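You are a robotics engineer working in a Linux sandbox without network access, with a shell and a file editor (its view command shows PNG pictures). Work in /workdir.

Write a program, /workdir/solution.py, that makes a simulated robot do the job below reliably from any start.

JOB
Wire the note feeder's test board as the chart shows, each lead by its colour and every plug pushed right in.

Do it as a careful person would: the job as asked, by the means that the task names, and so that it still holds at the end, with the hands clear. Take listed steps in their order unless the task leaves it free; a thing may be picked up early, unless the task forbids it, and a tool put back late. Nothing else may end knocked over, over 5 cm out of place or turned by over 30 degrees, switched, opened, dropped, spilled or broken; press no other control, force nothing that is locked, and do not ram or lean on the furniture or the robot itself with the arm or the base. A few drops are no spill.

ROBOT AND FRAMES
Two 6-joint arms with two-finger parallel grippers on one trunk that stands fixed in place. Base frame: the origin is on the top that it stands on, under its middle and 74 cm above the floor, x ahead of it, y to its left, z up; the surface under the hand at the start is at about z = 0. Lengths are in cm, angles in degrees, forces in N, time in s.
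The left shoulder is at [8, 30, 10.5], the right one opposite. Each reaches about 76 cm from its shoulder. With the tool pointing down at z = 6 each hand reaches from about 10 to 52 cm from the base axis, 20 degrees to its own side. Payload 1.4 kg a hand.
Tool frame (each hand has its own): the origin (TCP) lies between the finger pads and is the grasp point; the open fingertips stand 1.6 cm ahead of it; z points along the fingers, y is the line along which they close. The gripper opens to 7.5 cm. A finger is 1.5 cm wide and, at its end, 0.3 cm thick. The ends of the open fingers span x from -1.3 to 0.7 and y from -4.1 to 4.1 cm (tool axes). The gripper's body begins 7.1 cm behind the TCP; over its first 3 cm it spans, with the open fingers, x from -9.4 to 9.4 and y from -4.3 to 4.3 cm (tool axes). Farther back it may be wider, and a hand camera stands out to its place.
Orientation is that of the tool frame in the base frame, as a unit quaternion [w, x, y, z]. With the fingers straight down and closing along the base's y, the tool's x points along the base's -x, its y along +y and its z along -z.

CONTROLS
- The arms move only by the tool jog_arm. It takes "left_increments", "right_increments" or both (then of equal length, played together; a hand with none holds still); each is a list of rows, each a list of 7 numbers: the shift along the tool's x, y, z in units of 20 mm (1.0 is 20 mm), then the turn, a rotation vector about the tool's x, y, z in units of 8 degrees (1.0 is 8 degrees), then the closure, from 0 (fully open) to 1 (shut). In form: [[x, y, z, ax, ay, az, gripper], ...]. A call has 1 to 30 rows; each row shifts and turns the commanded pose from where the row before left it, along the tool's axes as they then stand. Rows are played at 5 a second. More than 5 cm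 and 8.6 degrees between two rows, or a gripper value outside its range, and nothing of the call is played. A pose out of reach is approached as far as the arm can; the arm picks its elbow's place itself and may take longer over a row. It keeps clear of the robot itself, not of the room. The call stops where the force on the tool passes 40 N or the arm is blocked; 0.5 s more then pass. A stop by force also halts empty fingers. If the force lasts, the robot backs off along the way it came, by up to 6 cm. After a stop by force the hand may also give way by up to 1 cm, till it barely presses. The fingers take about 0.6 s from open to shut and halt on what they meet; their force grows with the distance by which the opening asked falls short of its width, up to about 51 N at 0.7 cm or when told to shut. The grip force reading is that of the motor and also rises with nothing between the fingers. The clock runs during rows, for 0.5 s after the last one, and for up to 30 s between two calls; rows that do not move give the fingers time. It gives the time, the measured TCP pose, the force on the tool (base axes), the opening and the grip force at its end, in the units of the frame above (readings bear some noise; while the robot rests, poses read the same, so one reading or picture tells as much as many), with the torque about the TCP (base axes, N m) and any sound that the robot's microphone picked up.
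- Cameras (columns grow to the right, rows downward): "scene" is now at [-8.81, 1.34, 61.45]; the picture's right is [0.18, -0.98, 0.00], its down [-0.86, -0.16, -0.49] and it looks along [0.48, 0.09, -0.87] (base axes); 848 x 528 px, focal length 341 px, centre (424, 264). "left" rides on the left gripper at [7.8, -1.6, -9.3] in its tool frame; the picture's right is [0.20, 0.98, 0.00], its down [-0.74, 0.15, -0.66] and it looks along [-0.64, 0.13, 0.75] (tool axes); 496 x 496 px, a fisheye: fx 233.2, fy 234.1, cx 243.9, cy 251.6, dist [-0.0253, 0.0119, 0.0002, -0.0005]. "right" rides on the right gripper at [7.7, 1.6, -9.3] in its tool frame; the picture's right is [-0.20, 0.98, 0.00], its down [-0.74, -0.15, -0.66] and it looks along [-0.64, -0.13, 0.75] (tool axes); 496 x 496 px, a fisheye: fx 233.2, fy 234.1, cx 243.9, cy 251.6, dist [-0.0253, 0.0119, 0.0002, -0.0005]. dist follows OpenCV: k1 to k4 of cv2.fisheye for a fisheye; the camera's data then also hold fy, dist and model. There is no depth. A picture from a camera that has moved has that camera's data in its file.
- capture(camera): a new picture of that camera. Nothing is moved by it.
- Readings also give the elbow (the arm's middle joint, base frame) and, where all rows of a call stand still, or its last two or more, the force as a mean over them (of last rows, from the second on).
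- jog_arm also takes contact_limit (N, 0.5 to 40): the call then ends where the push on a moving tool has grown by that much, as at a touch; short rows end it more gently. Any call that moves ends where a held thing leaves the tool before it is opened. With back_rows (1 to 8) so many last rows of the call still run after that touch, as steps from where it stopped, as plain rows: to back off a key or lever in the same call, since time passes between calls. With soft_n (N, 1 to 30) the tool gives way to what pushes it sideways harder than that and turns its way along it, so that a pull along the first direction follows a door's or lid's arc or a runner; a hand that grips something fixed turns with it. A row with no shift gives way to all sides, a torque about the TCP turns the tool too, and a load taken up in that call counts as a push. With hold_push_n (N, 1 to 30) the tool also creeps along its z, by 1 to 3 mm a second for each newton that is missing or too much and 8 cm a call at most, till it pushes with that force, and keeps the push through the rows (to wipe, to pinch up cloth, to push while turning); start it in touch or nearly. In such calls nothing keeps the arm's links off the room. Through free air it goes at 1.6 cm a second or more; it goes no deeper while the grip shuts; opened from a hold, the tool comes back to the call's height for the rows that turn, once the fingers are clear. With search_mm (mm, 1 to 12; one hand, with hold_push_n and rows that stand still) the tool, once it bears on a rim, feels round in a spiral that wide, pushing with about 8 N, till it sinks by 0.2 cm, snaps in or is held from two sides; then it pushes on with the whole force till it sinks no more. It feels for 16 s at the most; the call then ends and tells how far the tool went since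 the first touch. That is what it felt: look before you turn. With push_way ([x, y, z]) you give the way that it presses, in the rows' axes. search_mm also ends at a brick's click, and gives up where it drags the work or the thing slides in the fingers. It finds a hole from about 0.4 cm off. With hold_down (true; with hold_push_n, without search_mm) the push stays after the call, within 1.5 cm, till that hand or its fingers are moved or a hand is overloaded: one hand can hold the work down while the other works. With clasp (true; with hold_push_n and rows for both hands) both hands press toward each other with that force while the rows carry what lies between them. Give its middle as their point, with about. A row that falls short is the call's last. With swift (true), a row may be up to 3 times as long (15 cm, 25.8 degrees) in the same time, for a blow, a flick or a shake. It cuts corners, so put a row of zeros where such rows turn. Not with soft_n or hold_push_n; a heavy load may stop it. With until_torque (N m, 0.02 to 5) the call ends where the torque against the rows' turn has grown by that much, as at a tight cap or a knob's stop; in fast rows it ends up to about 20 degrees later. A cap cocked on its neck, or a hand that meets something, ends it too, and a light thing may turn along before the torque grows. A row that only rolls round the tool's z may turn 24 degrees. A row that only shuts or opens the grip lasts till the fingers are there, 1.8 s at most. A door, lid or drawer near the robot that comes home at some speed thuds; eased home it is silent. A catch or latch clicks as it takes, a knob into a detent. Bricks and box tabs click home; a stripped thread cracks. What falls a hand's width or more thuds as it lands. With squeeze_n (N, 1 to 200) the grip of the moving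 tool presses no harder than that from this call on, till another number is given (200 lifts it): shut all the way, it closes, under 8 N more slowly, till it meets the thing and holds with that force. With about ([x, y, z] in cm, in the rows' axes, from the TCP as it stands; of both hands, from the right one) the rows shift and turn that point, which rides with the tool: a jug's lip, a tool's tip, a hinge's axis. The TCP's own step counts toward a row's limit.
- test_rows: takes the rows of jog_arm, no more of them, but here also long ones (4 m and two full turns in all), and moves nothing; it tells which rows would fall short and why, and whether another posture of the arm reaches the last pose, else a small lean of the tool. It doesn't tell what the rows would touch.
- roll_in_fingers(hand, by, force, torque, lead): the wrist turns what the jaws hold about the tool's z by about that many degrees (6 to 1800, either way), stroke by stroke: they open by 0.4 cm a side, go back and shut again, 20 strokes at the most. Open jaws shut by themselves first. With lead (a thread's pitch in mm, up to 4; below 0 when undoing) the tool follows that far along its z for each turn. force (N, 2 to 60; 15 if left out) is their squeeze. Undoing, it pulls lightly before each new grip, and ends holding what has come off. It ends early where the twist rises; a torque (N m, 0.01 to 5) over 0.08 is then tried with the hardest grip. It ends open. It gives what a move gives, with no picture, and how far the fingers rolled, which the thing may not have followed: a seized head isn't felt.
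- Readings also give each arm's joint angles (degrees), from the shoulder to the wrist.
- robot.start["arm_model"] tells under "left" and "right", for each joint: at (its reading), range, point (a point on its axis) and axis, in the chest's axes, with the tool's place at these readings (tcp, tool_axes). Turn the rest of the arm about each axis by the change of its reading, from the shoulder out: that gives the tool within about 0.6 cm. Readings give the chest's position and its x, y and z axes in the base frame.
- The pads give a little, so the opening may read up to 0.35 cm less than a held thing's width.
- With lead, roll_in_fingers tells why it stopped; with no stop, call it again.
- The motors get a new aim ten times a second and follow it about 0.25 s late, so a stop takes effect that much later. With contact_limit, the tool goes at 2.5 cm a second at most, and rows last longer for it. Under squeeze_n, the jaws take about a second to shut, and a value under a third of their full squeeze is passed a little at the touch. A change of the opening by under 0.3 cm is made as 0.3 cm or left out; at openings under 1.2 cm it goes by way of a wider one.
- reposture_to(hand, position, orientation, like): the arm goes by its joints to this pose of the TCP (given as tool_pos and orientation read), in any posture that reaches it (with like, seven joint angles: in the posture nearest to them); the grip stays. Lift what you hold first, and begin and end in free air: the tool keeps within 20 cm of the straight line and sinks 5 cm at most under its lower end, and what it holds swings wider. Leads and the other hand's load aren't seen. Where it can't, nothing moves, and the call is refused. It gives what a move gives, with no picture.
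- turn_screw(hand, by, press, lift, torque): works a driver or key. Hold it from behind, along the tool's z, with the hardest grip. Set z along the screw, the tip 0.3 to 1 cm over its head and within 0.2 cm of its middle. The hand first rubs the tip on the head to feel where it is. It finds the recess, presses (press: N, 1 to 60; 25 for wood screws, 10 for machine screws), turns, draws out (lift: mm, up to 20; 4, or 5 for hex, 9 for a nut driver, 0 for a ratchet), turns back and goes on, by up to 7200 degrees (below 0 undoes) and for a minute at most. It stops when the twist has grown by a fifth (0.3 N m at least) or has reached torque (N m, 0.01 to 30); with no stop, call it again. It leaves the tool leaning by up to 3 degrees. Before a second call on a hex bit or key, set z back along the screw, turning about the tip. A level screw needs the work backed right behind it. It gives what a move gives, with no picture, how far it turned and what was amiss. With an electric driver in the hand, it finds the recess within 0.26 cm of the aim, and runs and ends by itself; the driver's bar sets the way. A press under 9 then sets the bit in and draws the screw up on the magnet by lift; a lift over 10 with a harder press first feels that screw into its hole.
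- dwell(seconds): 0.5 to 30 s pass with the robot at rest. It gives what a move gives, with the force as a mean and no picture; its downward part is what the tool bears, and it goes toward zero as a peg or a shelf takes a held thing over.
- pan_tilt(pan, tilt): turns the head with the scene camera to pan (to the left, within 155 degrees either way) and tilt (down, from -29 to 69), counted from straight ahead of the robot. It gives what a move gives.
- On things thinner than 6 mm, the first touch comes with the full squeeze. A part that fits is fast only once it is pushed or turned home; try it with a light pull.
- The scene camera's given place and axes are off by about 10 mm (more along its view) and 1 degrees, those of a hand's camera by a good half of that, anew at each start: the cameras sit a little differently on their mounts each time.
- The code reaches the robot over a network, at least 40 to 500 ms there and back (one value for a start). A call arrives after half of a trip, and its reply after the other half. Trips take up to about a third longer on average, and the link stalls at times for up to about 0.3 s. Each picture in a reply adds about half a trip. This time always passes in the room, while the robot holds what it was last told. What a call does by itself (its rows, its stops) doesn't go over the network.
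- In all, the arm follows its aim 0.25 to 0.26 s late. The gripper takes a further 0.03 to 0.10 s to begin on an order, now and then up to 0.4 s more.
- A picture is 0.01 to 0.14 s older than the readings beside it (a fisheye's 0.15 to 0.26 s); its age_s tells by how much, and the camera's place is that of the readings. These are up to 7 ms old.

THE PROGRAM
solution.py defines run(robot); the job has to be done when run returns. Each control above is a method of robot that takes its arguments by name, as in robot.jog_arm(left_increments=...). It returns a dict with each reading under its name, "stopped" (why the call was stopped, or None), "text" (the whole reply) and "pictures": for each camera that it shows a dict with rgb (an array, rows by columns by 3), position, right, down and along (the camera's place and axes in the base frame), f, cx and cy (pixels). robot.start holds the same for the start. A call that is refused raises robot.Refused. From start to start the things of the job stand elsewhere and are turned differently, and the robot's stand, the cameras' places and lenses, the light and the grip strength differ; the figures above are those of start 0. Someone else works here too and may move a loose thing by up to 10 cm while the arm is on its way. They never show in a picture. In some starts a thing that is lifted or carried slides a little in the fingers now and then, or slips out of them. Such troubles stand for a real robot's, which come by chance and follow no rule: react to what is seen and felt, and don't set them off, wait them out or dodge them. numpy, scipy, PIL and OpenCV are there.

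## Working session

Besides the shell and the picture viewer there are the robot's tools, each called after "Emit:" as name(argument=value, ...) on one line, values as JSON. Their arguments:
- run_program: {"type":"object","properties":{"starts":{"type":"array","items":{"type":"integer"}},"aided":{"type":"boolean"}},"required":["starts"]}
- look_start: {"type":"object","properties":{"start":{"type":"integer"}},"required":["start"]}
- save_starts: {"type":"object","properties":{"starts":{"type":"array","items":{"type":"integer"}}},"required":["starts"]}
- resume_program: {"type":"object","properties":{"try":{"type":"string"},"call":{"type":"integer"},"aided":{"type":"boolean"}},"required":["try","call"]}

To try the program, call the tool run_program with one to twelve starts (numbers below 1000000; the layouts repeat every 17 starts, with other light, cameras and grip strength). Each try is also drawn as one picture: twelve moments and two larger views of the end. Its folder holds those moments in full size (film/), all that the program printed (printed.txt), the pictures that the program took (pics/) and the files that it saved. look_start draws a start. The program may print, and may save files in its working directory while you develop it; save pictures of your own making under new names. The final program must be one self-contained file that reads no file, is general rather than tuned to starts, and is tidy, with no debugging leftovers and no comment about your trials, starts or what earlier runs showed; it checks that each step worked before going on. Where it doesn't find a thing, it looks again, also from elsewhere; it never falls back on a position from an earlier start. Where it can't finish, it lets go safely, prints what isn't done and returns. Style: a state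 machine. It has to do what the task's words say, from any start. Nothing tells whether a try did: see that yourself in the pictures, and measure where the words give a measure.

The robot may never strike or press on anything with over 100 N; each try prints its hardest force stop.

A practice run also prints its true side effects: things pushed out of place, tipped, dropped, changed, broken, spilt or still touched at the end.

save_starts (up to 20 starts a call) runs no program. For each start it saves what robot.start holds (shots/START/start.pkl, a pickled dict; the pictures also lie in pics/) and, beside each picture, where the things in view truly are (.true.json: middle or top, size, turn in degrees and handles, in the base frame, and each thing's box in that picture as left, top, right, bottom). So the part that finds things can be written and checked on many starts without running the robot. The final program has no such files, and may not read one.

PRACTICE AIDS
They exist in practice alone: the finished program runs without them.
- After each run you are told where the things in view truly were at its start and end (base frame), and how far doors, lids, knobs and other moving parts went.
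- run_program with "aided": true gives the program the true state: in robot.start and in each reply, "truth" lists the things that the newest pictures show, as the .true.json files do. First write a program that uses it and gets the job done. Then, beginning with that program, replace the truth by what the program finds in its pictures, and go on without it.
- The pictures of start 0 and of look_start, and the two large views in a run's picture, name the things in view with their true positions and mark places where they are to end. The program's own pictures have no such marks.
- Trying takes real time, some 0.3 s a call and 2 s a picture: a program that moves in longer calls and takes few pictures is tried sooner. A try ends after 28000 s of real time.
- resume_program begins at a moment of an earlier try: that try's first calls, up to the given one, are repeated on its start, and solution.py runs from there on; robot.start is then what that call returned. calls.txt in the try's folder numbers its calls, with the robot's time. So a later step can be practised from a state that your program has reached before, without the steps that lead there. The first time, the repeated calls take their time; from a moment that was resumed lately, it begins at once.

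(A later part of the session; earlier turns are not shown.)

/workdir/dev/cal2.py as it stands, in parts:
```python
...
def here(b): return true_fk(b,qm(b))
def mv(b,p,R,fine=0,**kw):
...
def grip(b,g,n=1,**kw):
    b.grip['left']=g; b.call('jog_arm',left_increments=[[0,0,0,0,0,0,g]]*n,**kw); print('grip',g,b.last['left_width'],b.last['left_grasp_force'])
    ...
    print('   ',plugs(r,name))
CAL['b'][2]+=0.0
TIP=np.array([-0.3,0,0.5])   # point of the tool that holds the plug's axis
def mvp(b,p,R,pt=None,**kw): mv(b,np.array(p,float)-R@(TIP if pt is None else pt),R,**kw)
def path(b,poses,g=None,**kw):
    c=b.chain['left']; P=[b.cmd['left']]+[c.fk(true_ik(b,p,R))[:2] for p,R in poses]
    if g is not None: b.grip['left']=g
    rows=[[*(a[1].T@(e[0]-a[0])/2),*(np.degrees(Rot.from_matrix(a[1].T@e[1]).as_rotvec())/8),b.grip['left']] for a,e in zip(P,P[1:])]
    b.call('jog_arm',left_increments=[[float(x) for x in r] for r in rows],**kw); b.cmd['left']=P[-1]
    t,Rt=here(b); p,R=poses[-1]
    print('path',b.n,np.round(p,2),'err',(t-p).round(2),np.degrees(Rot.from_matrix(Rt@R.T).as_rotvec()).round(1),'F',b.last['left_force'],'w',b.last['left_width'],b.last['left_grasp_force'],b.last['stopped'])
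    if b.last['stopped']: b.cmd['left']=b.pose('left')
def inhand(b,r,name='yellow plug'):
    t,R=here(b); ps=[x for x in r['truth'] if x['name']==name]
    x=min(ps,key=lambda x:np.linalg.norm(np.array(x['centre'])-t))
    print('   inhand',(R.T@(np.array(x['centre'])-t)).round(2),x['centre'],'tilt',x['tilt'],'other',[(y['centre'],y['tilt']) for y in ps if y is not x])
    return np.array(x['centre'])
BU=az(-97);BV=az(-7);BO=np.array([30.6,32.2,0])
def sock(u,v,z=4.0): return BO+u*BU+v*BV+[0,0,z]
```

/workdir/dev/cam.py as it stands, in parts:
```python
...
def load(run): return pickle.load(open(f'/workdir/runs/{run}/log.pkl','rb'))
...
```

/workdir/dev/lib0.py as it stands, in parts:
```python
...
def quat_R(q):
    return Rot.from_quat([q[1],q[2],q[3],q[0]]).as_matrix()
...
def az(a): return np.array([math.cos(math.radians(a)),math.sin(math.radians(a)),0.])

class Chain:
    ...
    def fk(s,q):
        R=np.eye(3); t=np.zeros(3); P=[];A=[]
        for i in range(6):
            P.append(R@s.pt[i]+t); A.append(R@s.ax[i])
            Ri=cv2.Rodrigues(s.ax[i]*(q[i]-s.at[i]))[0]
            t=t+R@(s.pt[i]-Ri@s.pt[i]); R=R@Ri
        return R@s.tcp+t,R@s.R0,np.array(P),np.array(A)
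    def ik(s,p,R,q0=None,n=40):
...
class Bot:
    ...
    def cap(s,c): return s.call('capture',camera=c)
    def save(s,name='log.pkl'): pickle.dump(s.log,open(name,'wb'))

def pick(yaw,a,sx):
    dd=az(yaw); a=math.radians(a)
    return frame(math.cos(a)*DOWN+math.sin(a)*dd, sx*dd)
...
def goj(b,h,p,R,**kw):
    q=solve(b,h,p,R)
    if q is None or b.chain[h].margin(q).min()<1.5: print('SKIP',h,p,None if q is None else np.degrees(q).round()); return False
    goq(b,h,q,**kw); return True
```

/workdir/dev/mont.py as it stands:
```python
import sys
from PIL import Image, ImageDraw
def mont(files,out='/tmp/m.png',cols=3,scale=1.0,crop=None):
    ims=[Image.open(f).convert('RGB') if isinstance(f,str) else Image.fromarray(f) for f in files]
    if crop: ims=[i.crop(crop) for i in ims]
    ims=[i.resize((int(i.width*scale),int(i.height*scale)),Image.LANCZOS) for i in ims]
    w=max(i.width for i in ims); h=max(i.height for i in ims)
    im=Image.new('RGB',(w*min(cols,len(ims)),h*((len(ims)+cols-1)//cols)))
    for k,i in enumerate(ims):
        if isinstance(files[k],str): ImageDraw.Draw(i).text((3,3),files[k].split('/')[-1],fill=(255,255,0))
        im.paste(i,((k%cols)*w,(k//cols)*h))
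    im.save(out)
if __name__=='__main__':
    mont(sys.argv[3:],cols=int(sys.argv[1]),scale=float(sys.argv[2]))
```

```bash
cd /workdir/dev; sed -i "s/CAL\['b'\]\[2\]+=0.0/CAL['b'][2]+=0.68/; s/def sock(u,v,z=4.0)/def sock(u,v,z=4.7)/" cal2.py
cat > e12.py <<'E'
def run(robot):
  b=Bot(robot)
  try:
    goj(b,'right',(42,-17,7),pick(110,30,-1))
    P=np.array([36.6,0.6,0])
    R=pick(27,0,1)
    mv(b,(34,10,12),pick(40,0,1))
    mv(b,P+[0,0,5],R,g=0.55,fine=1)
    mv(b,P+[0,0,3],R,fine=1); mv(b,P+[0,0,1.0],R)
    grip(b,1,squeeze_n=20); inhand(b,b.cap('left'))
    yaw=32; F=np.array([-0.3,0,1.5]); A=35
    grip(b,0.74)
    S=here(b)[0]+here(b)[1]@F+az(yaw)*0.7; S[2]=-0.1
    path(b,[(S-pick(yaw,a,1)@F,pick(yaw,a,1)) for a in np.linspace(0,A,8)[1:]])
    mvp(b,S+[0,0,-0.6],pick(yaw,A,1),pt=F); inhand(b,b.cap('left'))
    grip(b,1,squeeze_n=2); c=inhand(b,b.cap('left')); t,R=here(b); TP=R.T@(c+2.5*az(yaw)-t); G=np.array([-0.4,0,0.6]); r=np.linalg.norm(TP-G); print(TP,r)
    mvp(b,S+[0,0,5],pick(yaw,A,1),pt=F); inhand(b,b.cap('left'))
    W=sock(18.2,0,1.2); n=-BU; R=pick(83,0,1)
    mvp(b,W-1.0*n+[0,0,3],R,pt=TP); inhand(b,b.cap('left'))
    goj(b,'right',(46,0,7),pick(135,50,-1))
    mvp(b,W-0.5*n,R,pt=TP,fine=1); inhand(b,b.cap('left')); b.cap('right')
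    th0=math.atan2((TP-G)[2],(TP-G)[0])
    for th in np.linspace(th0,math.radians(100),8):
        mvp(b,W-n*r*math.cos(th)+[0,0,r*math.sin(min(th,1.57))],R,pt=G,step=0.3); inhand(b,b.cap('left')); b.cap('right')
    grip(b,1,squeeze_n=200); inhand(b,b.cap('left'))
    mvp(b,W-2*n+[0,0,6],R,pt=G); inhand(b,b.cap('left')); b.cap('right')
  finally:
    b.save()
E
cat lib0.py cal2.py e12.py > ../solution.py
```

```text
(no output)
```

Emit:
run_program(starts=[2], aided=true)

```text
start 2: the program ran to its end; ended at 56 s after 52 calls; force stops 0; side effects: fd yellow lead a is still touched; picture: runs/015_start2/film.png
truly, at the start (base frame, cm): red lead middle [29.1, 7.1, 0.3]; red plug middle [38.8, 8.1, 0.6], turned 73.0 degrees; red plug middle [38.3, 4.1, 0.6], turned -85.0 degrees; yellow lead middle [27.2, -2.1, 0.3]; yellow plug middle [36.6, 0.6, 0.6], turned 83.0 degrees; yellow plug middle [36.9, -3.4, 0.6], turned -74.0 degrees; blue lead middle [41.1, 59.9, 0.3]; blue plug middle [43.9, 69.3, 0.6], turned 140.0 degrees; blue plug middle [47.4, 67.3, 0.6], turned -17.0 degrees; black lead middle [28.2, -12.6, 0.3]; black plug middle [37.1, -8.5, 0.6], turned 92.0 degrees; black plug middle [38.0, -12.4, 0.6], turned -65.0 degrees; test board middle [30.6, 32.2, 3.0], turned -97.0 degrees; wiring chart middle [59.9, 34.1, 13.3], turned -84.0 degrees
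truly, at the end (base frame, cm): red lead middle [29.1, 7.1, 0.3]; red plug middle [38.8, 8.1, 0.6], turned 73.0 degrees; red plug middle [38.3, 4.1, 0.6], turned -85.0 degrees; yellow lead middle [25.7, 0.8, 4.1]; yellow plug middle [28.0, 11.3, 6.5], turned -117.0 degrees; yellow plug middle [37.1, -3.6, 0.6], turned 81.0 degrees; black lead middle [28.2, -12.6, 0.3]; black plug middle [37.1, -8.5, 0.6], turned 92.0 degrees; black plug middle [38.0, -12.4, 0.6], turned -65.0 degrees; test board middle [30.6, 32.2, 3.0], turned -97.0 degrees; wiring chart middle [59.9, 34.1, 13.3], turned -84.0 degrees
ilt 90 other [([36.9, -3.4, 0.6], 90)]
[ 0.96862278 -0.14974318  2.86220806] 2.64823273625938
mv 16 [36.63  0.32  6.3 ] err [ 0.11  0.32 -0.69] [ 1.5 -0.3 -0.1] F [0.4, 0.1, -2.0] w 1.17 6.8 None
   inhand [-1.24  0.    1.46] [36.6, 0.6, 3.7] tilt 89 other [([36.9, -3.6, 0.6], 90)]
mv 18 [28.29 12.16  7.06] err [ 0.37 -0.27 -0.14] [ 0.4 -0.2 -0.8] F [4.4, -2.5, 0.4] w 1.17 5.8 None
   inhand [-1.13 -0.12  1.32] [28.4, 10.8, 5.6] tilt 55 other [([37.1, -3.7, 0.6], 90)]
SKIP right (46, 0, 7) None
mv 21 [28.35 12.66  4.06] err [-0.01  0.08  0.01] [-0.1  0.   0.4] F [0.9, -1.4, 0.6] w 1.17 6.8 None
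   inhand [-1.15 -0.    1.28] [28.2, 11.6, 2.8] tilt 55 other [([37.1, -3.5, 0.6], 90)]
mv 24 [28.26 13.17  4.07] err [ 0.   -0.13 -0.12] [0.4 0.3 0.1] F [0.4, -2.2, 0.3] w 1.17 7.0 None
   inhand [-1.16 -0.02  1.24] [28.1, 11.9, 2.7] tilt 55 other [([37.1, -3.5, 0.6], 90)]
mv 27 [28.29 13.41  4.19] err [ 0.01 -0.15 -0.31] [0.5 0.4 0.1] F [2.0, -2.3, -0.2] w 1.17 7.2 None
   inhand [-1.18 -0.06  1.27] [28.1, 12.1, 2.6] tilt 55 other [([37.1, -3.5, 0.6], 90)]
mv 30 [28.32 13.66  4.3 ] err [ 0.1  -0.2  -0.25] [0.2 0.2 0. ] F [2.1, -4.3, 1.3] w 1.15 6.8 None
   inhand [-1.17  0.02  1.25] [28.3, 12.3, 2.8] tilt 55 other [([37.1, -3.5, 0.6], 90)]
mv 33 [28.36 13.92  4.37] err [ 0.11 -0.4  -0.2 ] [-0.   0.2 -0.1] F [3.0, -4.9, -0.1] w 1.15 6.2 None
   inhand [-1.23 -0.01  1.28] [28.3, 12.3, 2.9] tilt 53 other [([37.1, -3.5, 0.6], 90)]
mv 36 [28.39 14.18  4.42] err [ 0.08 -0.64 -0.24] [-0.3  0.1 -0.1] F [1.4, -3.9, 0.7] w 1.15 6.3 None
   inhand [-1.25 -0.01  1.19] [28.3, 12.3, 3.0] tilt 52 other [([37.1, -3.5, 0.6], 90)]
mv 39 [28.42 14.45  4.45] err [ 0.09 -0.84 -0.23] [-0.9  0.3 -0.3] F [1.5, -5.0, 0.4] w 1.15 6.2 None
   inhand [-1.3   0.06  1.24] [28.4, 12.3, 3.0] tilt 51 other [([37.1, -3.5, 0.6], 90)]
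mv 42 [28.45 14.72  4.45] err [ 0.09 -1.06 -0.24] [-1.4  0.3 -0.3] F [1.3, -4.5, 1.1] w 1.15 5.9 None
   inhand [-1.24  0.02  1.24] [28.4, 12.4, 3.0] tilt 50 other [([37.1, -3.5, 0.6], 90)]
mv 45 [28.49 14.99  4.45] err [ 0.1  -1.21 -0.19] [-1.9  0.4 -0.3] F [0.3, -4.3, 0.5] w 1.15 5.3 None
   inhand [-1.36 -0.01  1.21] [28.4, 12.4, 3.1] tilt 48 other [([37.1, -3.5, 0.6], 90)]
grip 1 1.03 59.7
   inhand [-1.36  0.03  1.21] [28.4, 12.4, 3.1] tilt 48 other [([37.1, -3.5, 0.6], 90)]
mv 50 [28.19 12.55  7.8 ] err [-0.21 -0.09 -0.07] [-0.8  0.2 -0.1] F [-1.5, 1.8, -1.7] w 1.03 60.0 None
   inhand [-1.13  0.17  1.25] [28.0, 11.3, 6.5] tilt 49 other [([37.1, -3.6, 0.6], 90)]
```

```bash
cd /workdir/dev; head -22 ../runs/015_start2/printed.txt | cut -c1-150; python3 show.py 015 left,right -c 6 -s 1.3 -r 2: -k "(130,160,370,400)"
```

```text
goq right t=4.1 to [ 42. -17.   7.] err [ 0.09 -0.34  0.39] dq [-0.3 -0.7  0.1  0.   0.5  0.3] F [2.8, -1.1, 2.0] w 7.51 stop None
mv 2 [34 10 12] err [ 0.17  0.25 -0.24] [0.7 0.5 0.8] F [2.4, -2.4, 0.8] w 7.51 0.0 None
mv 4 [36.6  0.6  5. ] err [ 0.01 -0.07  0.19] [-0.  -0.1 -0.1] F [-1.5, 1.1, -0.5] w 3.42 0.0 None
mv 6 [36.6  0.6  3. ] err [-0.05  0.04 -0.27] [0.4 0.4 0. ] F [-1.5, 2.4, 0.4] w 3.42 0.0 None
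mv 7 [36.6  0.6  1. ] err [ 0.12 -0.12  0.66] [-0.4 -0.3  0.1] F [0.8, -0.6, 1.4] w 3.42 0.1 None
grip 1 1.15 22.3
   inhand [-0.08  0.    1.02] [36.7, 0.6, 0.6] tilt 90 other [([36.9, -3.4, 0.6], 90)]
grip 0.74 1.94 0.0
path 11 [36.63  0.32  1.3 ] err [0.15 0.   0.94] [-0.1 -0.1 -0.4] F [-1.4, 2.9, 2.6] w 1.94 0.5 None
mv 12 [36.63  0.32  0.7 ] err [ 0.16 -0.03  1.48] [-0.  -0.4 -0.3] F [-0.2, 0.3, 5.4] w 1.94 0.6 None
   inhand [-0.83 -0.22  1.23] [36.7, 0.5, 0.7] tilt 92 other [([36.9, -3.4, 0.6], 90)]
grip 1 1.15 6.3
   inhand [-1.04 -0.15  1.38] [36.8, 0.5, 0.6] tilt 90 other [([36.9, -3.4, 0.6], 90)]
[ 0.96862278 -0.14974318  2.86220806] 2.64823273625938
mv 16 [36.63  0.32  6.3 ] err [ 0.11  0.32 -0.69] [ 1.5 -0.3 -0.1] F [0.4, 0.1, -2.0] w 1.17 6.8 None
   inhand [-1.24  0.    1.46] [36.6, 0.6, 3.7] tilt 89 other [([36.9, -3.6, 0.6], 90)]
mv 18 [28.29 12.16  7.06] err [ 0.37 -0.27 -0.14] [ 0.4 -0.2 -0.8] F [4.4, -2.5, 0.4] w 1.17 5.8 None
   inhand [-1.13 -0.12  1.32] [28.4, 10.8, 5.6] tilt 55 other [([37.1, -3.7, 0.6], 90)]
SKIP right (46, 0, 7) None
mv 21 [28.35 12.66  4.06] err [-0.01  0.08  0.01] [-0.1  0.   0.4] F [0.9, -1.4, 0.6] w 1.17 6.8 None
   inhand [-1.15 -0.    1.28] [28.2, 11.6, 2.8] tilt 55 other [([37.1, -3.5, 0.6], 90)]
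mv 24 [28.26 13.17  4.07] err [ 0.   -0.13 -0.12] [0.4 0.3 0.1] F [0.4, -2.2, 0.3] w 1.17 7.0 None
26
```

View /tmp/m.png

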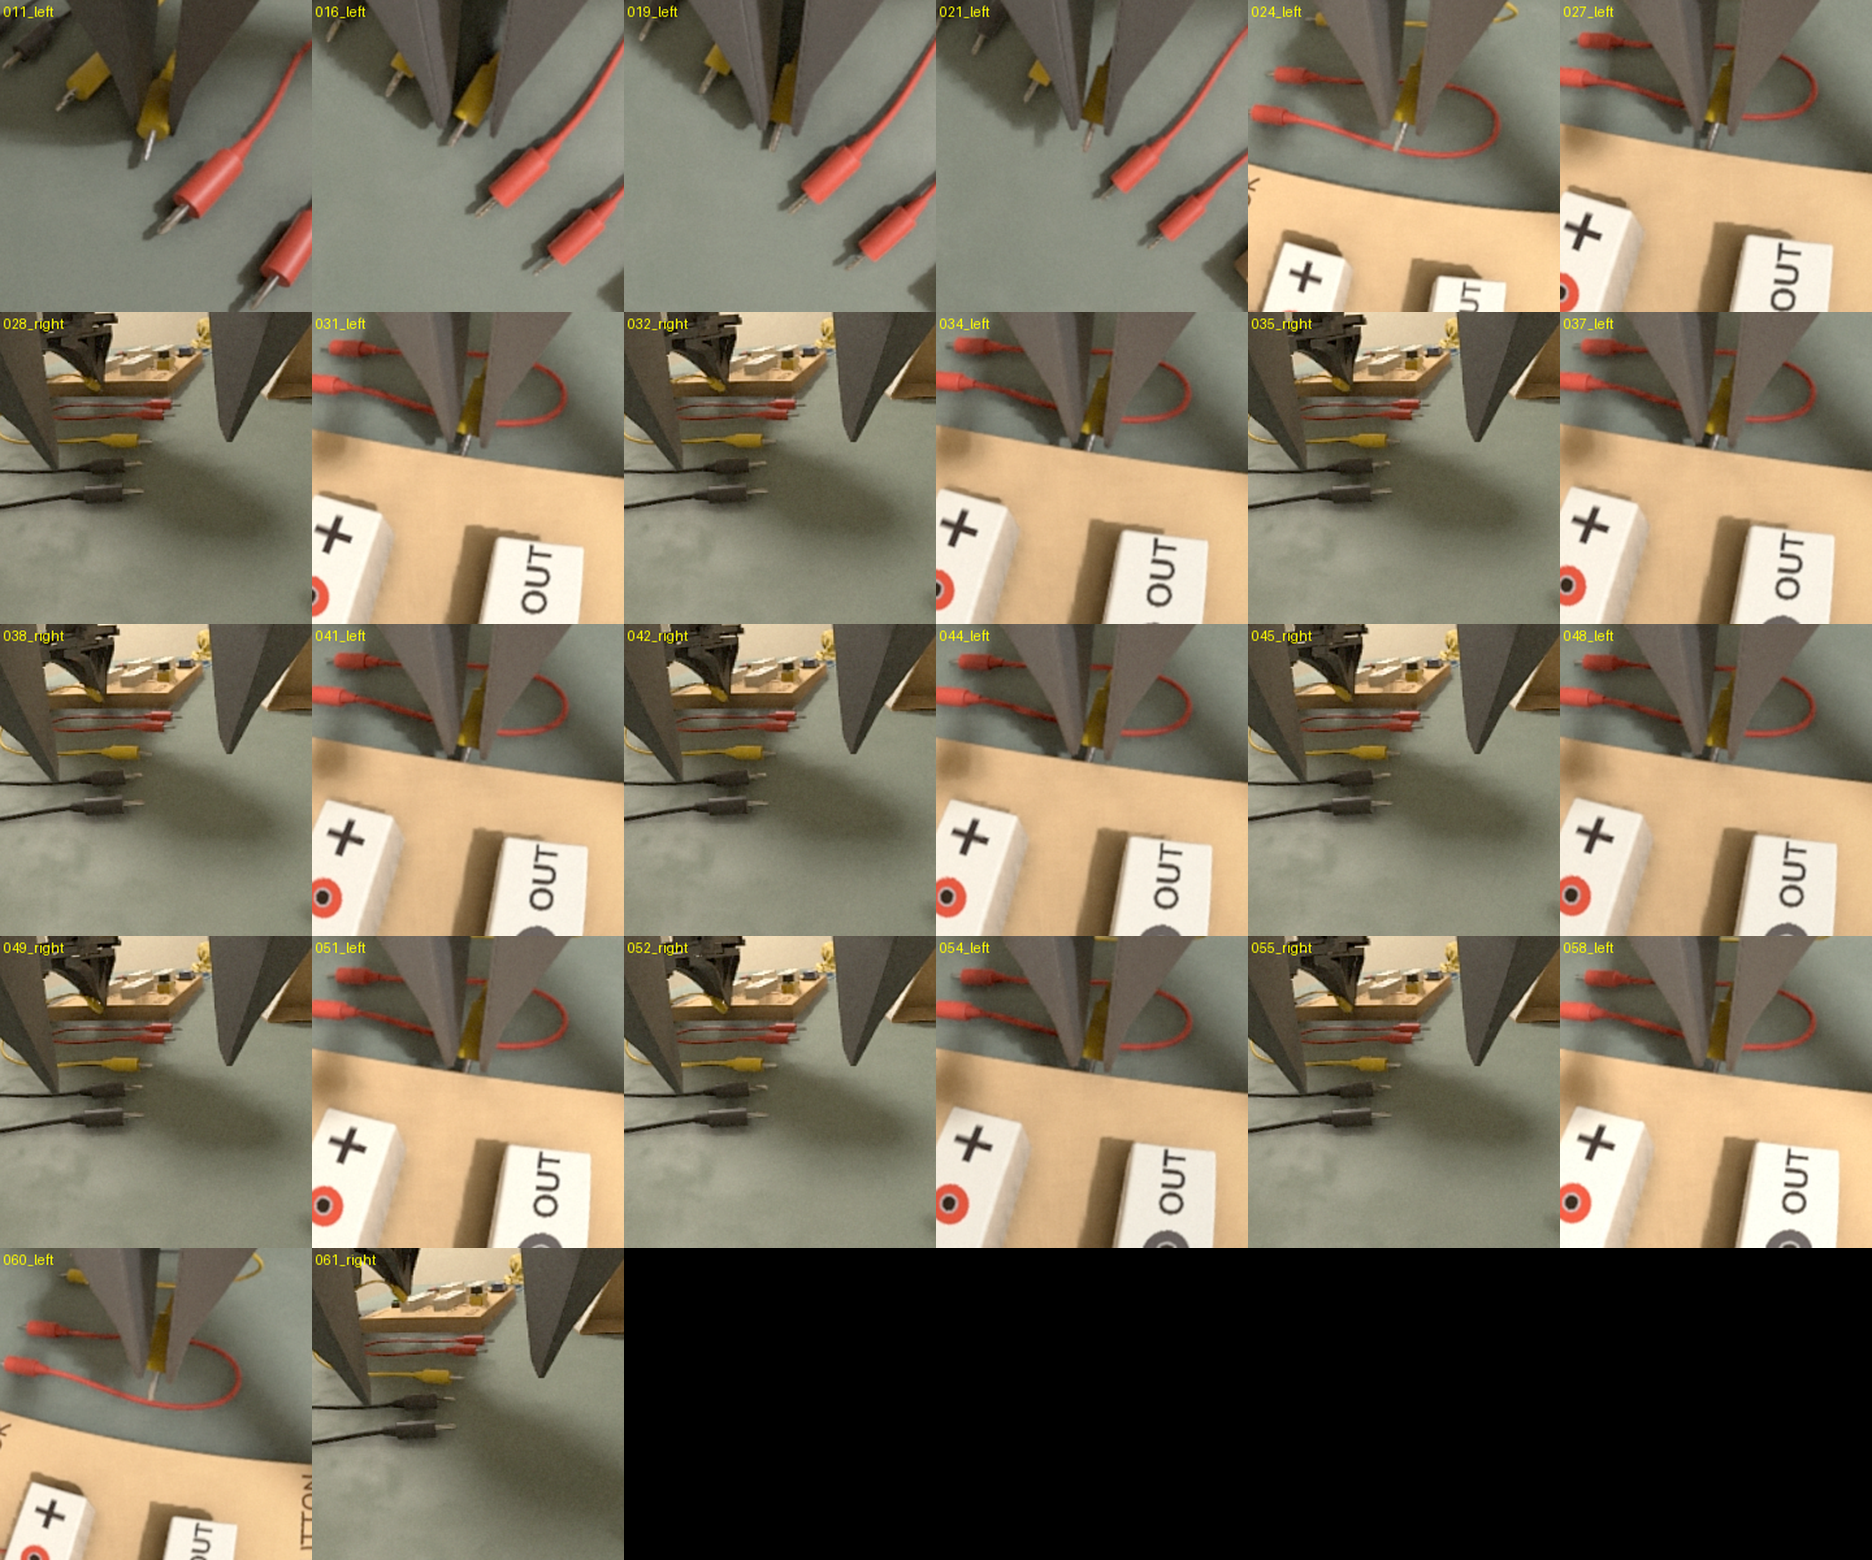

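```bash
cd /workdir/dev; cat > f1.py <<'E'
from cam import *
import glob
st=pickle.load(open('../shots/2/start.pkl','rb'))
C=Chain(st['arm_model']['left'],np.array(st['chest position']))
for run in ('004_start2','013_start2'):
    L=load(run); prev=None
    for n,kw,r,t in L:
        if n=='jog_arm' and 'left_increments' in kw:
            q0=np.radians(np.array(r['left_joint angles'])[[0,1,3,4,5,6]])
            q=C.ik(np.array(r['left_tool_pos']),quat_R(r['left_orientation']),q0)[0]
            if 'qcmd' in r:
                if prev is not None:
                    print(len(kw['left_increments']),'dcmd',np.degrees(r['qcmd']-prev[0]).round(1),'dq',np.degrees(q-prev[1]).round(1),'err',np.degrees(q-r['qcmd']).round(2),'raw',np.degrees(q0-q).round(1)) if run<'01' or len(kw['left_increments'])<5 else None
                prev=(r['qcmd'],q)
            else: prev=None
E
python3 f1.py | sed 's/  */ /g' | head -75
```

```text
4 dcmd [ -0.4 -13.1 15. 3.1 0.2 -0.4] dq [ -0.6 -13.5 15.5 2.7 0.1 -0.3] err [ 0.06 0.34 0.13 -0.69 -0.35 0.51] raw [-0. 0. -0.1 0. -0. -0.1]
5 dcmd [ 19.1 6.3 2. -13.2 0.2 4. ] dq [ 19. 5.5 1.3 -12.2 0. 3.4] err [-0.03 -0.37 -0.56 0.3 -0.52 -0.08] raw [ 0. -0. -0. 0.1 0.1 0.1]
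3 dcmd [-1.2 0.5 5.8 -1.3 -0.2 13.9] dq [-1. 0.6 5.4 -0.8 0. 13.2] err [ 0.09 -0.27 -0.96 0.78 -0.35 -0.71] raw [ 0.1 -0.1 0.1 -0.1 0.1 0. ]
8 dcmd [-36.2 0.9 -7.3 1.4 -0.5 -21.1] dq [-35.9 0.7 -5.8 0.3 0.5 -19.7] err [ 0.37 -0.43 0.57 -0.32 0.62 0.75] raw [ 0. -0.1 0.1 -0.1 -0.1 0. ]
3 dcmd [ 1. 0.4 5.9 -1.3 0.5 -14. ] dq [ 0.4 0.2 5.2 -0.7 0. -14.1] err [-0.25 -0.64 -0.2 0.3 0.17 0.66] raw [-0.1 0. -0. -0.1 -0.1 -0.1]
12 dcmd [ 5. -20.5 16.6 -14.2 24.4 71.1] dq [ 5.1 -19.3 16.4 -14. 23.7 70. ] err [-0.17 0.54 -0.4 0.52 -0.57 -0.37] raw [-0.1 -0.1 0.1 0. -0. -0. ]
19 dcmd [ 19.9 -3.2 2.4 0.3 -48.4 -102.2] dq [ 19.5 -3. 2.2 -0. -47.5 -101.7] err [-0.54 0.74 -0.52 0.14 0.36 0.09] raw [-0.1 -0. 0. 0.1 -0. -0.1]
10 dcmd [ 12.9 -10.6 11.7 -16.1 34.4 65.7] dq [ 13. -10.8 11.8 -16. 33.1 64.8] err [-0.44 0.59 -0.34 0.24 -0.94 -0.83] raw [ 0. -0.1 -0. 0.1 0. 0.1]
6 dcmd [-42.2 2. -1.2 0.2 -23.8 -35.1] dq [-41.2 1. -0.3 -0. -22.2 -33.7] err [ 0.58 -0.41 0.56 0.07 0.73 0.57] raw [-0. 0. -0.1 0.1 -0. -0.1]
5 dcmd [ 21.6 19.9 -34.9 37.7 13. 17.7] dq [ 20.7 19.7 -34.9 37.1 11.6 16.4] err [-0.33 -0.55 0.59 -0.55 -0.69 -0.73] raw [-0.1 -0.1 0.1 -0.1 0.1 0. ]
16 dcmd [ 31. 4.8 16.2 1.6 33.3 -65.3] dq [ 31.2 5.1 15.1 1.9 33.4 -63.9] err [-0.17 -0.31 -0.56 -0.25 -0.61 0.62] raw [ 0.1 -0.1 0. -0. -0. 0. ]
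4 dcmd [-16. -6.4 14.9 -19.2 2.1 -19.1] dq [-15.4 -5.5 14.8 -18.2 2.1 -18.9] err [ 0.45 0.59 -0.62 0.81 -0.6 0.84] raw [ 0. -0.1 0.1 -0. -0.1 -0.1]
16 dcmd [-15. 1.6 -31.1 17.6 -35.4 84.4] dq [-15.1 0.5 -29.7 16.2 -34.1 83.1] err [ 0.36 -0.45 0.85 -0.63 0.68 -0.4 ] raw [-0. 0. 0.1 -0. 0. -0.1]
16 dcmd [-30.5 7.7 13.5 3.9 -31.6 65.2] dq [-30.6 7.7 12.2 4.2 -31.8 65.3] err [ 0.23 -0.46 -0.46 -0.34 0.45 -0.27] raw [-0.1 -0. 0.1 0. 0. -0.1]
5 dcmd [ 19.9 -9.3 17.7 -21.5 -3. 23.6] dq [ 19.5 -8.4 17.9 -21. -3. 23.8] err [-0.19 0.42 -0.18 0.15 0.5 -0.12] raw [-0. -0.1 0. 0. -0. -0.1]
16 dcmd [ 10.6 1.6 -31.1 17.6 34.6 -88.8] dq [ 10.7 0.9 -29.8 16.7 33.6 -88. ] err [-0.11 -0.24 1.13 -0.84 -0.53 0.62] raw [ 0. -0.1 0.1 -0. 0. 0.1]
12 dcmd [ 40.4 20.7 -11.1 -11.5 9.6 39.4] dq [ 40.4 20.6 -12.2 -9.8 9.5 38.3] err [-0.17 -0.33 -0.06 0.88 -0.62 -0.53] raw [-0. 0. 0. 0.1 0. -0. ]
3 dcmd [ 3.5 19.2 -17.6 10.2 -9.2 4.5] dq [ 3.4 18.5 -17.1 9.2 -7.9 4.5] err [-0.3 -1.02 0.44 -0.18 0.68 -0.53] raw [-0. -0. 0.2 -0.1 -0.1 0. ]
5 dcmd [0. 0. 0. 0. 0. 0.] dq [-0. 0.5 -0.4 0.2 -0.3 0.2] err [-0.34 -0.56 0.08 0.06 0.38 -0.35] raw [ 0. -0.1 0.2 -0.1 0. 0. ]
13 dcmd [ 8.5 0.2 -0.4 0.1 0. -81.5] dq [ 8.5 0.2 -0.2 0. 0. -80.7] err [-0.32 -0.59 0.24 -0.06 0.38 0.48] raw [ 0. -0. 0.1 -0. 0. -0.1]
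5 dcmd [0. 0. 0. 0. 0. 0.] dq [ 0. 0. -0.1 0. -0. -0.3] err [-0.3 -0.56 0.17 -0.02 0.38 0.18] raw [ 0. -0.1 0.1 -0.1 0. 0. ]
14 dcmd [-12. -19.5 18. -10.4 9.2 77.1] dq [-11.5 -18.3 17.7 -10.1 8.3 76.4] err [ 0.17 0.62 -0.04 0.26 -0.56 -0.52] raw [ 0. -0.1 0.1 -0.1 0. 0.1]
8 dcmd [-21.1 -38.2 38.5 -17.3 -0.7 -22.3] dq [-21.1 -38.3 38.3 -17.2 0.2 -21.5] err [ 0.11 0.48 -0.27 0.4 0.42 0.3 ] raw [-0. -0.1 0. -0. -0.1 -0. ]
1 dcmd [0. 0. 0. 0. 0. 0.] dq [ 0. -0.1 0.1 -0. 0. 0. ] err [ 0.14 0.41 -0.16 0.36 0.43 0.32] raw [-0.1 -0. 0. -0.1 -0.1 -0.2]
1 dcmd [ 0.4 -0.4 -0.4 0.8 0.8 0.8] dq [-0.1 -0.5 0. -0.1 -0.1 -0. ] err [-0.38 0.31 0.29 -0.51 -0.49 -0.5 ] raw [ 0.1 -0. -0. -0. 0.1 0.1]
1 dcmd [ 0.4 -0.4 -0.4 0.8 0.8 0.8] dq [ 0.2 -0.3 -0.1 0.6 0.4 0.7] err [-0.58 0.39 0.64 -0.71 -0.86 -0.59] raw [ 0.2 -0. 0. -0. 0.2 0.2]
1 dcmd [ 0.4 -0.4 -0.4 0.8 0.8 0.8] dq [ 0.7 -0.5 -0.3 1.1 1. 1.1] err [-0.29 0.27 0.78 -0.42 -0.66 -0.33] raw [-0. -0. -0. 0.1 -0.1 -0.1]
1 dcmd [ 0.4 -0.4 -0.4 0.8 0.8 0.8] dq [ 0.3 -0.2 -0.3 0.6 0.7 0.7] err [-0.37 0.52 0.84 -0.61 -0.72 -0.4 ] raw [-0.2 -0.1 0. -0. -0.1 -0.1]
1 dcmd [ 0.4 -0.4 -0.4 0.8 0.8 0.8] dq [ 0.4 -0.3 -0.3 0.6 0.7 0.7] err [-0.41 0.62 0.89 -0.8 -0.84 -0.53] raw [-0. 0. -0. 0.1 -0. -0. ]
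1 dcmd [ 0.4 -0.4 -0.4 0.8 0.8 0.8] dq [ 0.5 -0.4 -0.4 0.8 0.9 0.7] err [-0.33 0.66 0.87 -0.83 -0.76 -0.64] raw [0. 0. 0. 0. 0. 0.]
1 dcmd [ 0.4 -0.4 -0.4 0.8 0.8 0.8] dq [ 0.5 -0.3 -0.5 1. 1. 1.2] err [-0.21 0.76 0.74 -0.63 -0.56 -0.28] raw [-0. -0.1 0. 0. 0. -0.1]
1 dcmd [ 0.4 -0.4 -0.4 0.8 0.8 0.8] dq [ 0.2 -0.4 -0.5 0.9 0.6 0.5] err [-0.41 0.75 0.6 -0.53 -0.75 -0.55] raw [ 0.1 -0.1 -0. 0.1 -0. 0. ]
1 dcmd [-0.4 0.4 0.4 -0.8 -0.8 -0.8] dq [-0.1 -0.1 -0.1 -0.4 -0.1 -0.2] err [-0.15 0.3 0.1 -0.14 -0.08 0.06] raw [ 0. -0.1 0.1 0. 0. 0.1]
1 dcmd [-0.4 0.4 0.4 -0.8 -0.8 -0.8] dq [-0. 0. 0. -0.3 0.1 -0.1] err [ 0.22 -0.08 -0.28 0.4 0.77 0.79] raw [-0. -0.2 0.2 -0. -0. -0.1]
1 dcmd [-0.4 0.4 0.4 -0.8 -0.8 -0.8] dq [-0.4 0. 0.5 -1. -1. -1.2] err [ 0.24 -0.47 -0.17 0.17 0.54 0.35] raw [ 0. 0. -0.1 0.1 0.1 0. ]
1 dcmd [-0.4 0.4 0.4 -0.8 -0.8 -0.8] dq [-0.2 0.7 0.1 -0.3 -0.5 -0.5] err [ 0.46 -0.17 -0.46 0.64 0.84 0.67] raw [ 0. 0. -0.1 0.1 0. -0. ]
1 dcmd [-0.4 0.4 0.4 -0.8 -0.8 -0.8] dq [-0.5 0.2 0.6 -1.1 -0.9 -0.7] err [ 0.36 -0.36 -0.31 0.38 0.79 0.81] raw [-0.1 -0.1 0.1 -0. -0. -0. ]
1 dcmd [-0.4 0.4 0.4 -0.8 -0.8 -0.8] dq [-0.4 0.4 0.3 -0.7 -1.1 -0.9] err [ 0.32 -0.33 -0.37 0.43 0.46 0.75] raw [-0. -0. -0.1 0.1 -0. -0.1]
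1 dcmd [-0.4 0.4 0.4 -0.8 -0.8 -0.8] dq [-0.4 0.2 0.5 -0.8 -0.6 -0.8] err [ 0.33 -0.49 -0.24 0.39 0.68 0.72] raw [ 0. 0.1 -0.1 0.1 0.1 -0.1]
1 dcmd [-0.4 0.4 0.4 -0.8 -0.8 -0.8] dq [-0.5 0.3 0.4 -0.9 -1. -1.1] err [ 0.25 -0.59 -0.23 0.33 0.47 0.45] raw [-0.1 -0. -0. 0. -0.1 -0.1]
1 dcmd [-0.4 0.4 0.4 -0.8 -0.8 -0.8] dq [-0.5 0.7 0.2 -0.5 -0.8 -0.8] err [ 0.19 -0.24 -0.4 0.68 0.51 0.44] raw [ 0.1 0. -0. -0. 0.1 0. ]
1 dcmd [-0.4 0.4 0.4 -0.8 -0.8 -0.8] dq [-0.4 0.4 0.3 -1. -0.7 -0.6] err [ 0.22 -0.25 -0.47 0.48 0.65 0.67] raw [ 0. -0.1 0. -0. -0. -0. ]
1 dcmd [-0.4 0.4 0.4 -0.8 -0.8 -0.8] dq [-0.4 0.1 0.8 -1.1 -0.9 -0.9] err [ 0.18 -0.53 -0.11 0.18 0.52 0.54] raw [-0.1 -0. -0. -0. -0.1 -0.1]
1 dcmd [-0.4 0.4 0.4 -0.8 -0.8 -0.8] dq [-0.3 0.5 0.3 -0.6 -0.8 -0.7] err [ 0.27 -0.41 -0.25 0.35 0.51 0.66] raw [ 0. -0. 0. 0. 0.1 0. ]
1 dcmd [-0.4 0.4 0.4 -0.8 -0.8 -0.8] dq [-0.4 0.3 0.4 -0.9 -0.8 -0.7] err [ 0.28 -0.51 -0.25 0.29 0.47 0.81] raw [-0. -0. -0.1 0.1 0.1 -0. ]
1 dcmd [ 0.5 -0.5 -0.5 1. 1. 1. ] dq [0. 0. 0. 0.4 0.3 0.2] err [-0.18 0.02 0.26 -0.31 -0.21 0.02] raw [ 0.1 -0.1 0. 0.1 0.1 -0.1]
1 dcmd [ 0.5 -0.5 -0.5 1. 1. 1. ] dq [ 0.9 0.1 -0.2 0.9 1.2 1.1] err [ 0.22 0.59 0.57 -0.45 -0.02 0.13] raw [-0. -0.1 0.1 -0.1 -0. -0.1]
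1 dcmd [ 0.5 -0.5 -0.5 1. 1. 1. ] dq [ 0.2 -0.5 -0.2 0.6 0.6 0.5] err [-0.07 0.59 0.83 -0.8 -0.43 -0.33] raw [-0.1 -0. 0. -0. -0. -0. ]
1 dcmd [ 0.5 -0.5 -0.5 1. 1. 1. ] dq [ 0.4 -0.6 -0.6 1. 0.9 0.9] err [-0.16 0.5 0.74 -0.78 -0.55 -0.45] raw [ 0. 0.1 0. 0. -0. 0.1]
1 dcmd [ 0.5 -0.5 -0.5 1. 1. 1. ] dq [ 0.5 -0.5 -0.6 1.2 0.9 1.1] err [-0.21 0.5 0.63 -0.55 -0.68 -0.38] raw [ 0.1 -0.1 0.1 -0.1 0.1 0. ]
1 dcmd [ 0.5 -0.5 -0.5 1. 1. 1. ] dq [ 0.6 -0.4 -0.5 0.9 1.1 1.2] err [-0.08 0.62 0.61 -0.7 -0.55 -0.21] raw [-0. -0.1 0.1 -0. -0. -0.1]
2 dcmd [-0. 1.3 7.5 -8.8 -0. -0.1] dq [-0.2 1.6 6.5 -7.8 -0.4 -0.9] err [ 0.37 -0.86 0.15 -0.1 0.6 0.77] raw [-0.1 -0. -0.1 0.2 0. -0.2]
1 dcmd [ 0. 0.5 2. -2.5 0. 0. ] dq [-0. 0.3 2.1 -2.8 -0.1 0.2] err [ 0.36 -1.03 0.19 -0.36 0.53 0.98] raw [-0. -0. 0.1 0.1 -0. -0.1]
1 dcmd [-0.4 1. -0.2 0.4 -0.5 -1. ] dq [-0.2 1.7 0.1 0.1 -0.4 -1.1] err [ 0.51 -0.4 0.43 -0.61 0.66 0.83] raw [-0.1 0.1 -0.1 0.2 -0. -0.3]
1 dcmd [-0.1 -0.6 -0.2 0.3 -0.1 0.2] dq [ 0.1 -0.1 0. -0. 0. 0.1] err [ 0.71 0.16 0.68 -0.9 0.79 0.78] raw [-0.1 0.1 -0.1 0.2 -0. -0.3]
1 dcmd [-0.2 -0.6 -0.3 0.3 -0.1 0. ] dq [-0.5 -0.5 -0.2 0.6 -0.5 -0.2] err [ 0.41 0.22 0.75 -0.59 0.46 0.54] raw [ 0. -0.1 0.1 -0.1 0.1 0.1]
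4 dcmd [ 0. 0.6 2. -2.6 0. 0.1] dq [-0.1 -0.1 1. -2.1 0.1 0.1] err [ 0.25 -0.39 -0.22 -0.03 0.53 0.56] raw [-0. 0.1 -0.1 0.2 -0. -0.3]
3 dcmd [ 0. 0.5 1.4 -1.9 0. 0. ] dq [ 0.1 0.2 0.5 -0.9 -0.6 0.1] err [ 0.37 -0.7 -1.1 0.94 -0.1 0.64] raw [-0.1 -0.1 0. -0. -0.1 -0.1]
2 dcmd [-0.1 -1.7 -6.5 8.3 -0. -0.1] dq [-0.2 -0.9 -4.2 6.3 -0.1 -0.2] err [ 0.23 0.14 1.22 -1.03 -0.14 0.49] raw [ 0. 0.1 -0.1 0.1 -0.1 -0.1]
1 dcmd [ 0.7 0.6 1.6 -2.2 0.8 0.7] dq [ 0.2 0.2 0.2 -1.2 0.6 0.2] err [-0.21 -0.28 -0.16 -0.02 -0.37 -0.03] raw [-0. -0.1 -0. 0.1 -0. -0. ]
1 dcmd [ 0. 0.5 2. -2.5 -0. 0. ] dq [ 0.2 0.1 2.2 -2.4 0. 0.4] err [ 0.01 -0.72 -0.02 0.11 -0.36 0.39] raw [-0.1 0.1 -0.1 0.2 -0. -0.1]
1 dcmd [-0. 0.7 0. -0.1 0.4 -0.4] dq [ 0. 0.8 0.3 -0.3 0.5 -0.4] err [ 0.04 -0.6 0.24 -0.05 -0.2 0.42] raw [-0.1 -0.1 -0.1 0.1 0.1 0. ]
1 dcmd [-0. -0.1 -0.3 0.2 -0.2 -0. ] dq [ 0. -0.2 0. -0.1 0.1 0.3] err [ 0.08 -0.63 0.54 -0.36 0.05 0.76] raw [-0.1 0.1 -0.1 0.2 -0.1 -0.2]
1 dcmd [-0. 0. -0.3 0.3 -0.3 -0.3] dq [ 0. 0.2 -0. 0.1 -0.1 -0.3] err [ 0.15 -0.46 0.79 -0.59 0.17 0.78] raw [-0. -0. -0. 0.1 0. 0. ]
4 dcmd [ 0. 0.6 2. -2.6 -0. 0. ] dq [-0. 0.1 0.7 -1.6 0.1 -0. ] err [ 0.15 -0.96 -0.5 0.4 0.22 0.72] raw [-0. 0.1 -0. 0.1 -0.1 -0.1]
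3 dcmd [-0. 0.5 1.3 -1.9 -0. -0. ] dq [-0. 0.1 0.5 -1.1 -1. 0.1] err [ 0.15 -1.37 -1.31 1.2 -0.75 0.78] raw [-0. 0. 0. 0. 0. 0.]
2 dcmd [ 0. -1.9 -6.4 8.2 -0. 0.1] dq [ 0.4 -0.4 -3.9 5.3 0.3 0.1] err [ 0.52 0.15 1.11 -1.66 -0.44 0.85] raw [-0. -0.1 0.1 -0. 0. 0.1]
1 dcmd [ 0. -0.1 1.4 -1.6 0.1 0.6] dq [-0.1 0. 0.2 -0.6 0. 0.5] err [ 0.44 0.28 -0.12 -0.67 -0.45 0.76] raw [-0. -0.1 0. -0. -0. -0. ]
1 dcmd [ 0. 0.5 2. -2.5 -0. 0. ] dq [ 0.1 -0. 2.1 -2.5 0.1 0.2] err [ 0.55 -0.26 -0.01 -0.66 -0.38 0.92] raw [-0.1 -0.1 0.1 0.1 -0.1 -0.1]
1 dcmd [-0.6 0.3 0. 0.7 0.4 -0.9] dq [-0.4 0.2 0.1 0.1 0.3 -0.7] err [ 0.71 -0.29 0.07 -1.23 -0.46 1.15] raw [ 0. -0.1 -0. 0. 0.1 0.1]
1 dcmd [-0.2 0. -0.1 0.6 0.1 -0.2] dq [-0.4 -0. -0. 0.7 0.1 -0.7] err [ 0.48 -0.36 0.13 -1.09 -0.48 0.73] raw [ 0. -0.1 0. -0.1 0. 0.1]
4 dcmd [ 0. 0.6 2. -2.7 0. 0. ] dq [-0.1 0.1 1.2 -0.9 -0.2 -0. ] err [ 0.37 -0.91 -0.62 0.69 -0.64 0.66] raw [-0.1 -0.1 0.1 0. -0.1 -0.1]
3 dcmd [-0. 0.6 1.3 -1.8 -0. -0.1] dq [-0.2 0.6 1.4 -1.5 -0.7 -0.2] err [ 0.16 -0.88 -0.51 1.04 -1.28 0.48] raw [-0.1 -0.1 0.1 0.1 -0.1 -0.1]
2 dcmd [ 0. -2. -6.3 8.3 -0. 0.1] dq [ 0.1 -0.9 -4.6 6.4 0.7 -0.5] err [ 0.19 0.24 1.21 -0.84 -0.62 -0.13] raw [ 0.1 -0.2 0. -0.1 -0. 0.1]
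1 dcmd [ 0.9 -1.9 2.1 -1.9 -0.4 1.5] dq [ 0.4 -1.8 0.9 -1. -0. 1. ] err [-0.33 0.32 0.01 0.12 -0.2 -0.57] raw [-0. -0. 0. 0.2 0.1 -0. ]
```

```bash
cd /workdir/dev; cat > f2.py <<'E'
from cam import *
st=pickle.load(open('../shots/2/start.pkl','rb'))
C=Chain(st['arm_model']['left'],np.array(st['chest position']))
E=[];T=[]
for run in ('004_start2','013_start2','015_start2','011_start2','006_start2'):
    for n,kw,r,t in load(run):
        if n=='jog_arm' and 'left_increments' in kw and 'qcmd' in r:
            q0=np.radians(np.array(r['left_joint angles'])[[0,1,3,4,5,6]])
            q=C.ik(np.array(r['left_tool_pos']),quat_R(r['left_orientation']),q0)[0]
            t,R,P,A=C.fk(q); tau=np.cross(A,(t-P)/100)@np.array(r['left_force'])+A@np.array(r['left_ft_torque'])
            E.append(q-r['qcmd']);T.append(tau)
E=np.array(E);T=np.array(T); k=np.abs(E).max(1)<0.12; E=E[k];T=T[k]
for j in range(6):
    p=np.polyfit(T[:,j],np.degrees(E[:,j]),1); print(j,'deg/Nm',p.round(3),'K',(57.3/p[0]).round(1),'res',np.std(np.degrees(E[:,j])-np.polyval(p,T[:,j])).round(3),'range',T[:,j].min().round(2),T[:,j].max().round(2))
E
python3 f2.py
```

```text
0 deg/Nm [0.303 0.141] K 189.3 res 0.324 range -0.67 1.05
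1 deg/Nm [ 0.21  -0.044] K 273.1 res 0.645 range -3.54 1.73
2 deg/Nm [0.444 0.074] K 129.1 res 0.535 range -3.41 2.85
3 deg/Nm [-0.175 -0.063] K -326.6 res 0.786 range -1.94 2.51
4 deg/Nm [ 0.571 -0.073] K 100.4 res 0.504 range -0.76 0.56
5 deg/Nm [1.703 0.322] K 33.6 res 0.538 range -0.42 0.32
```

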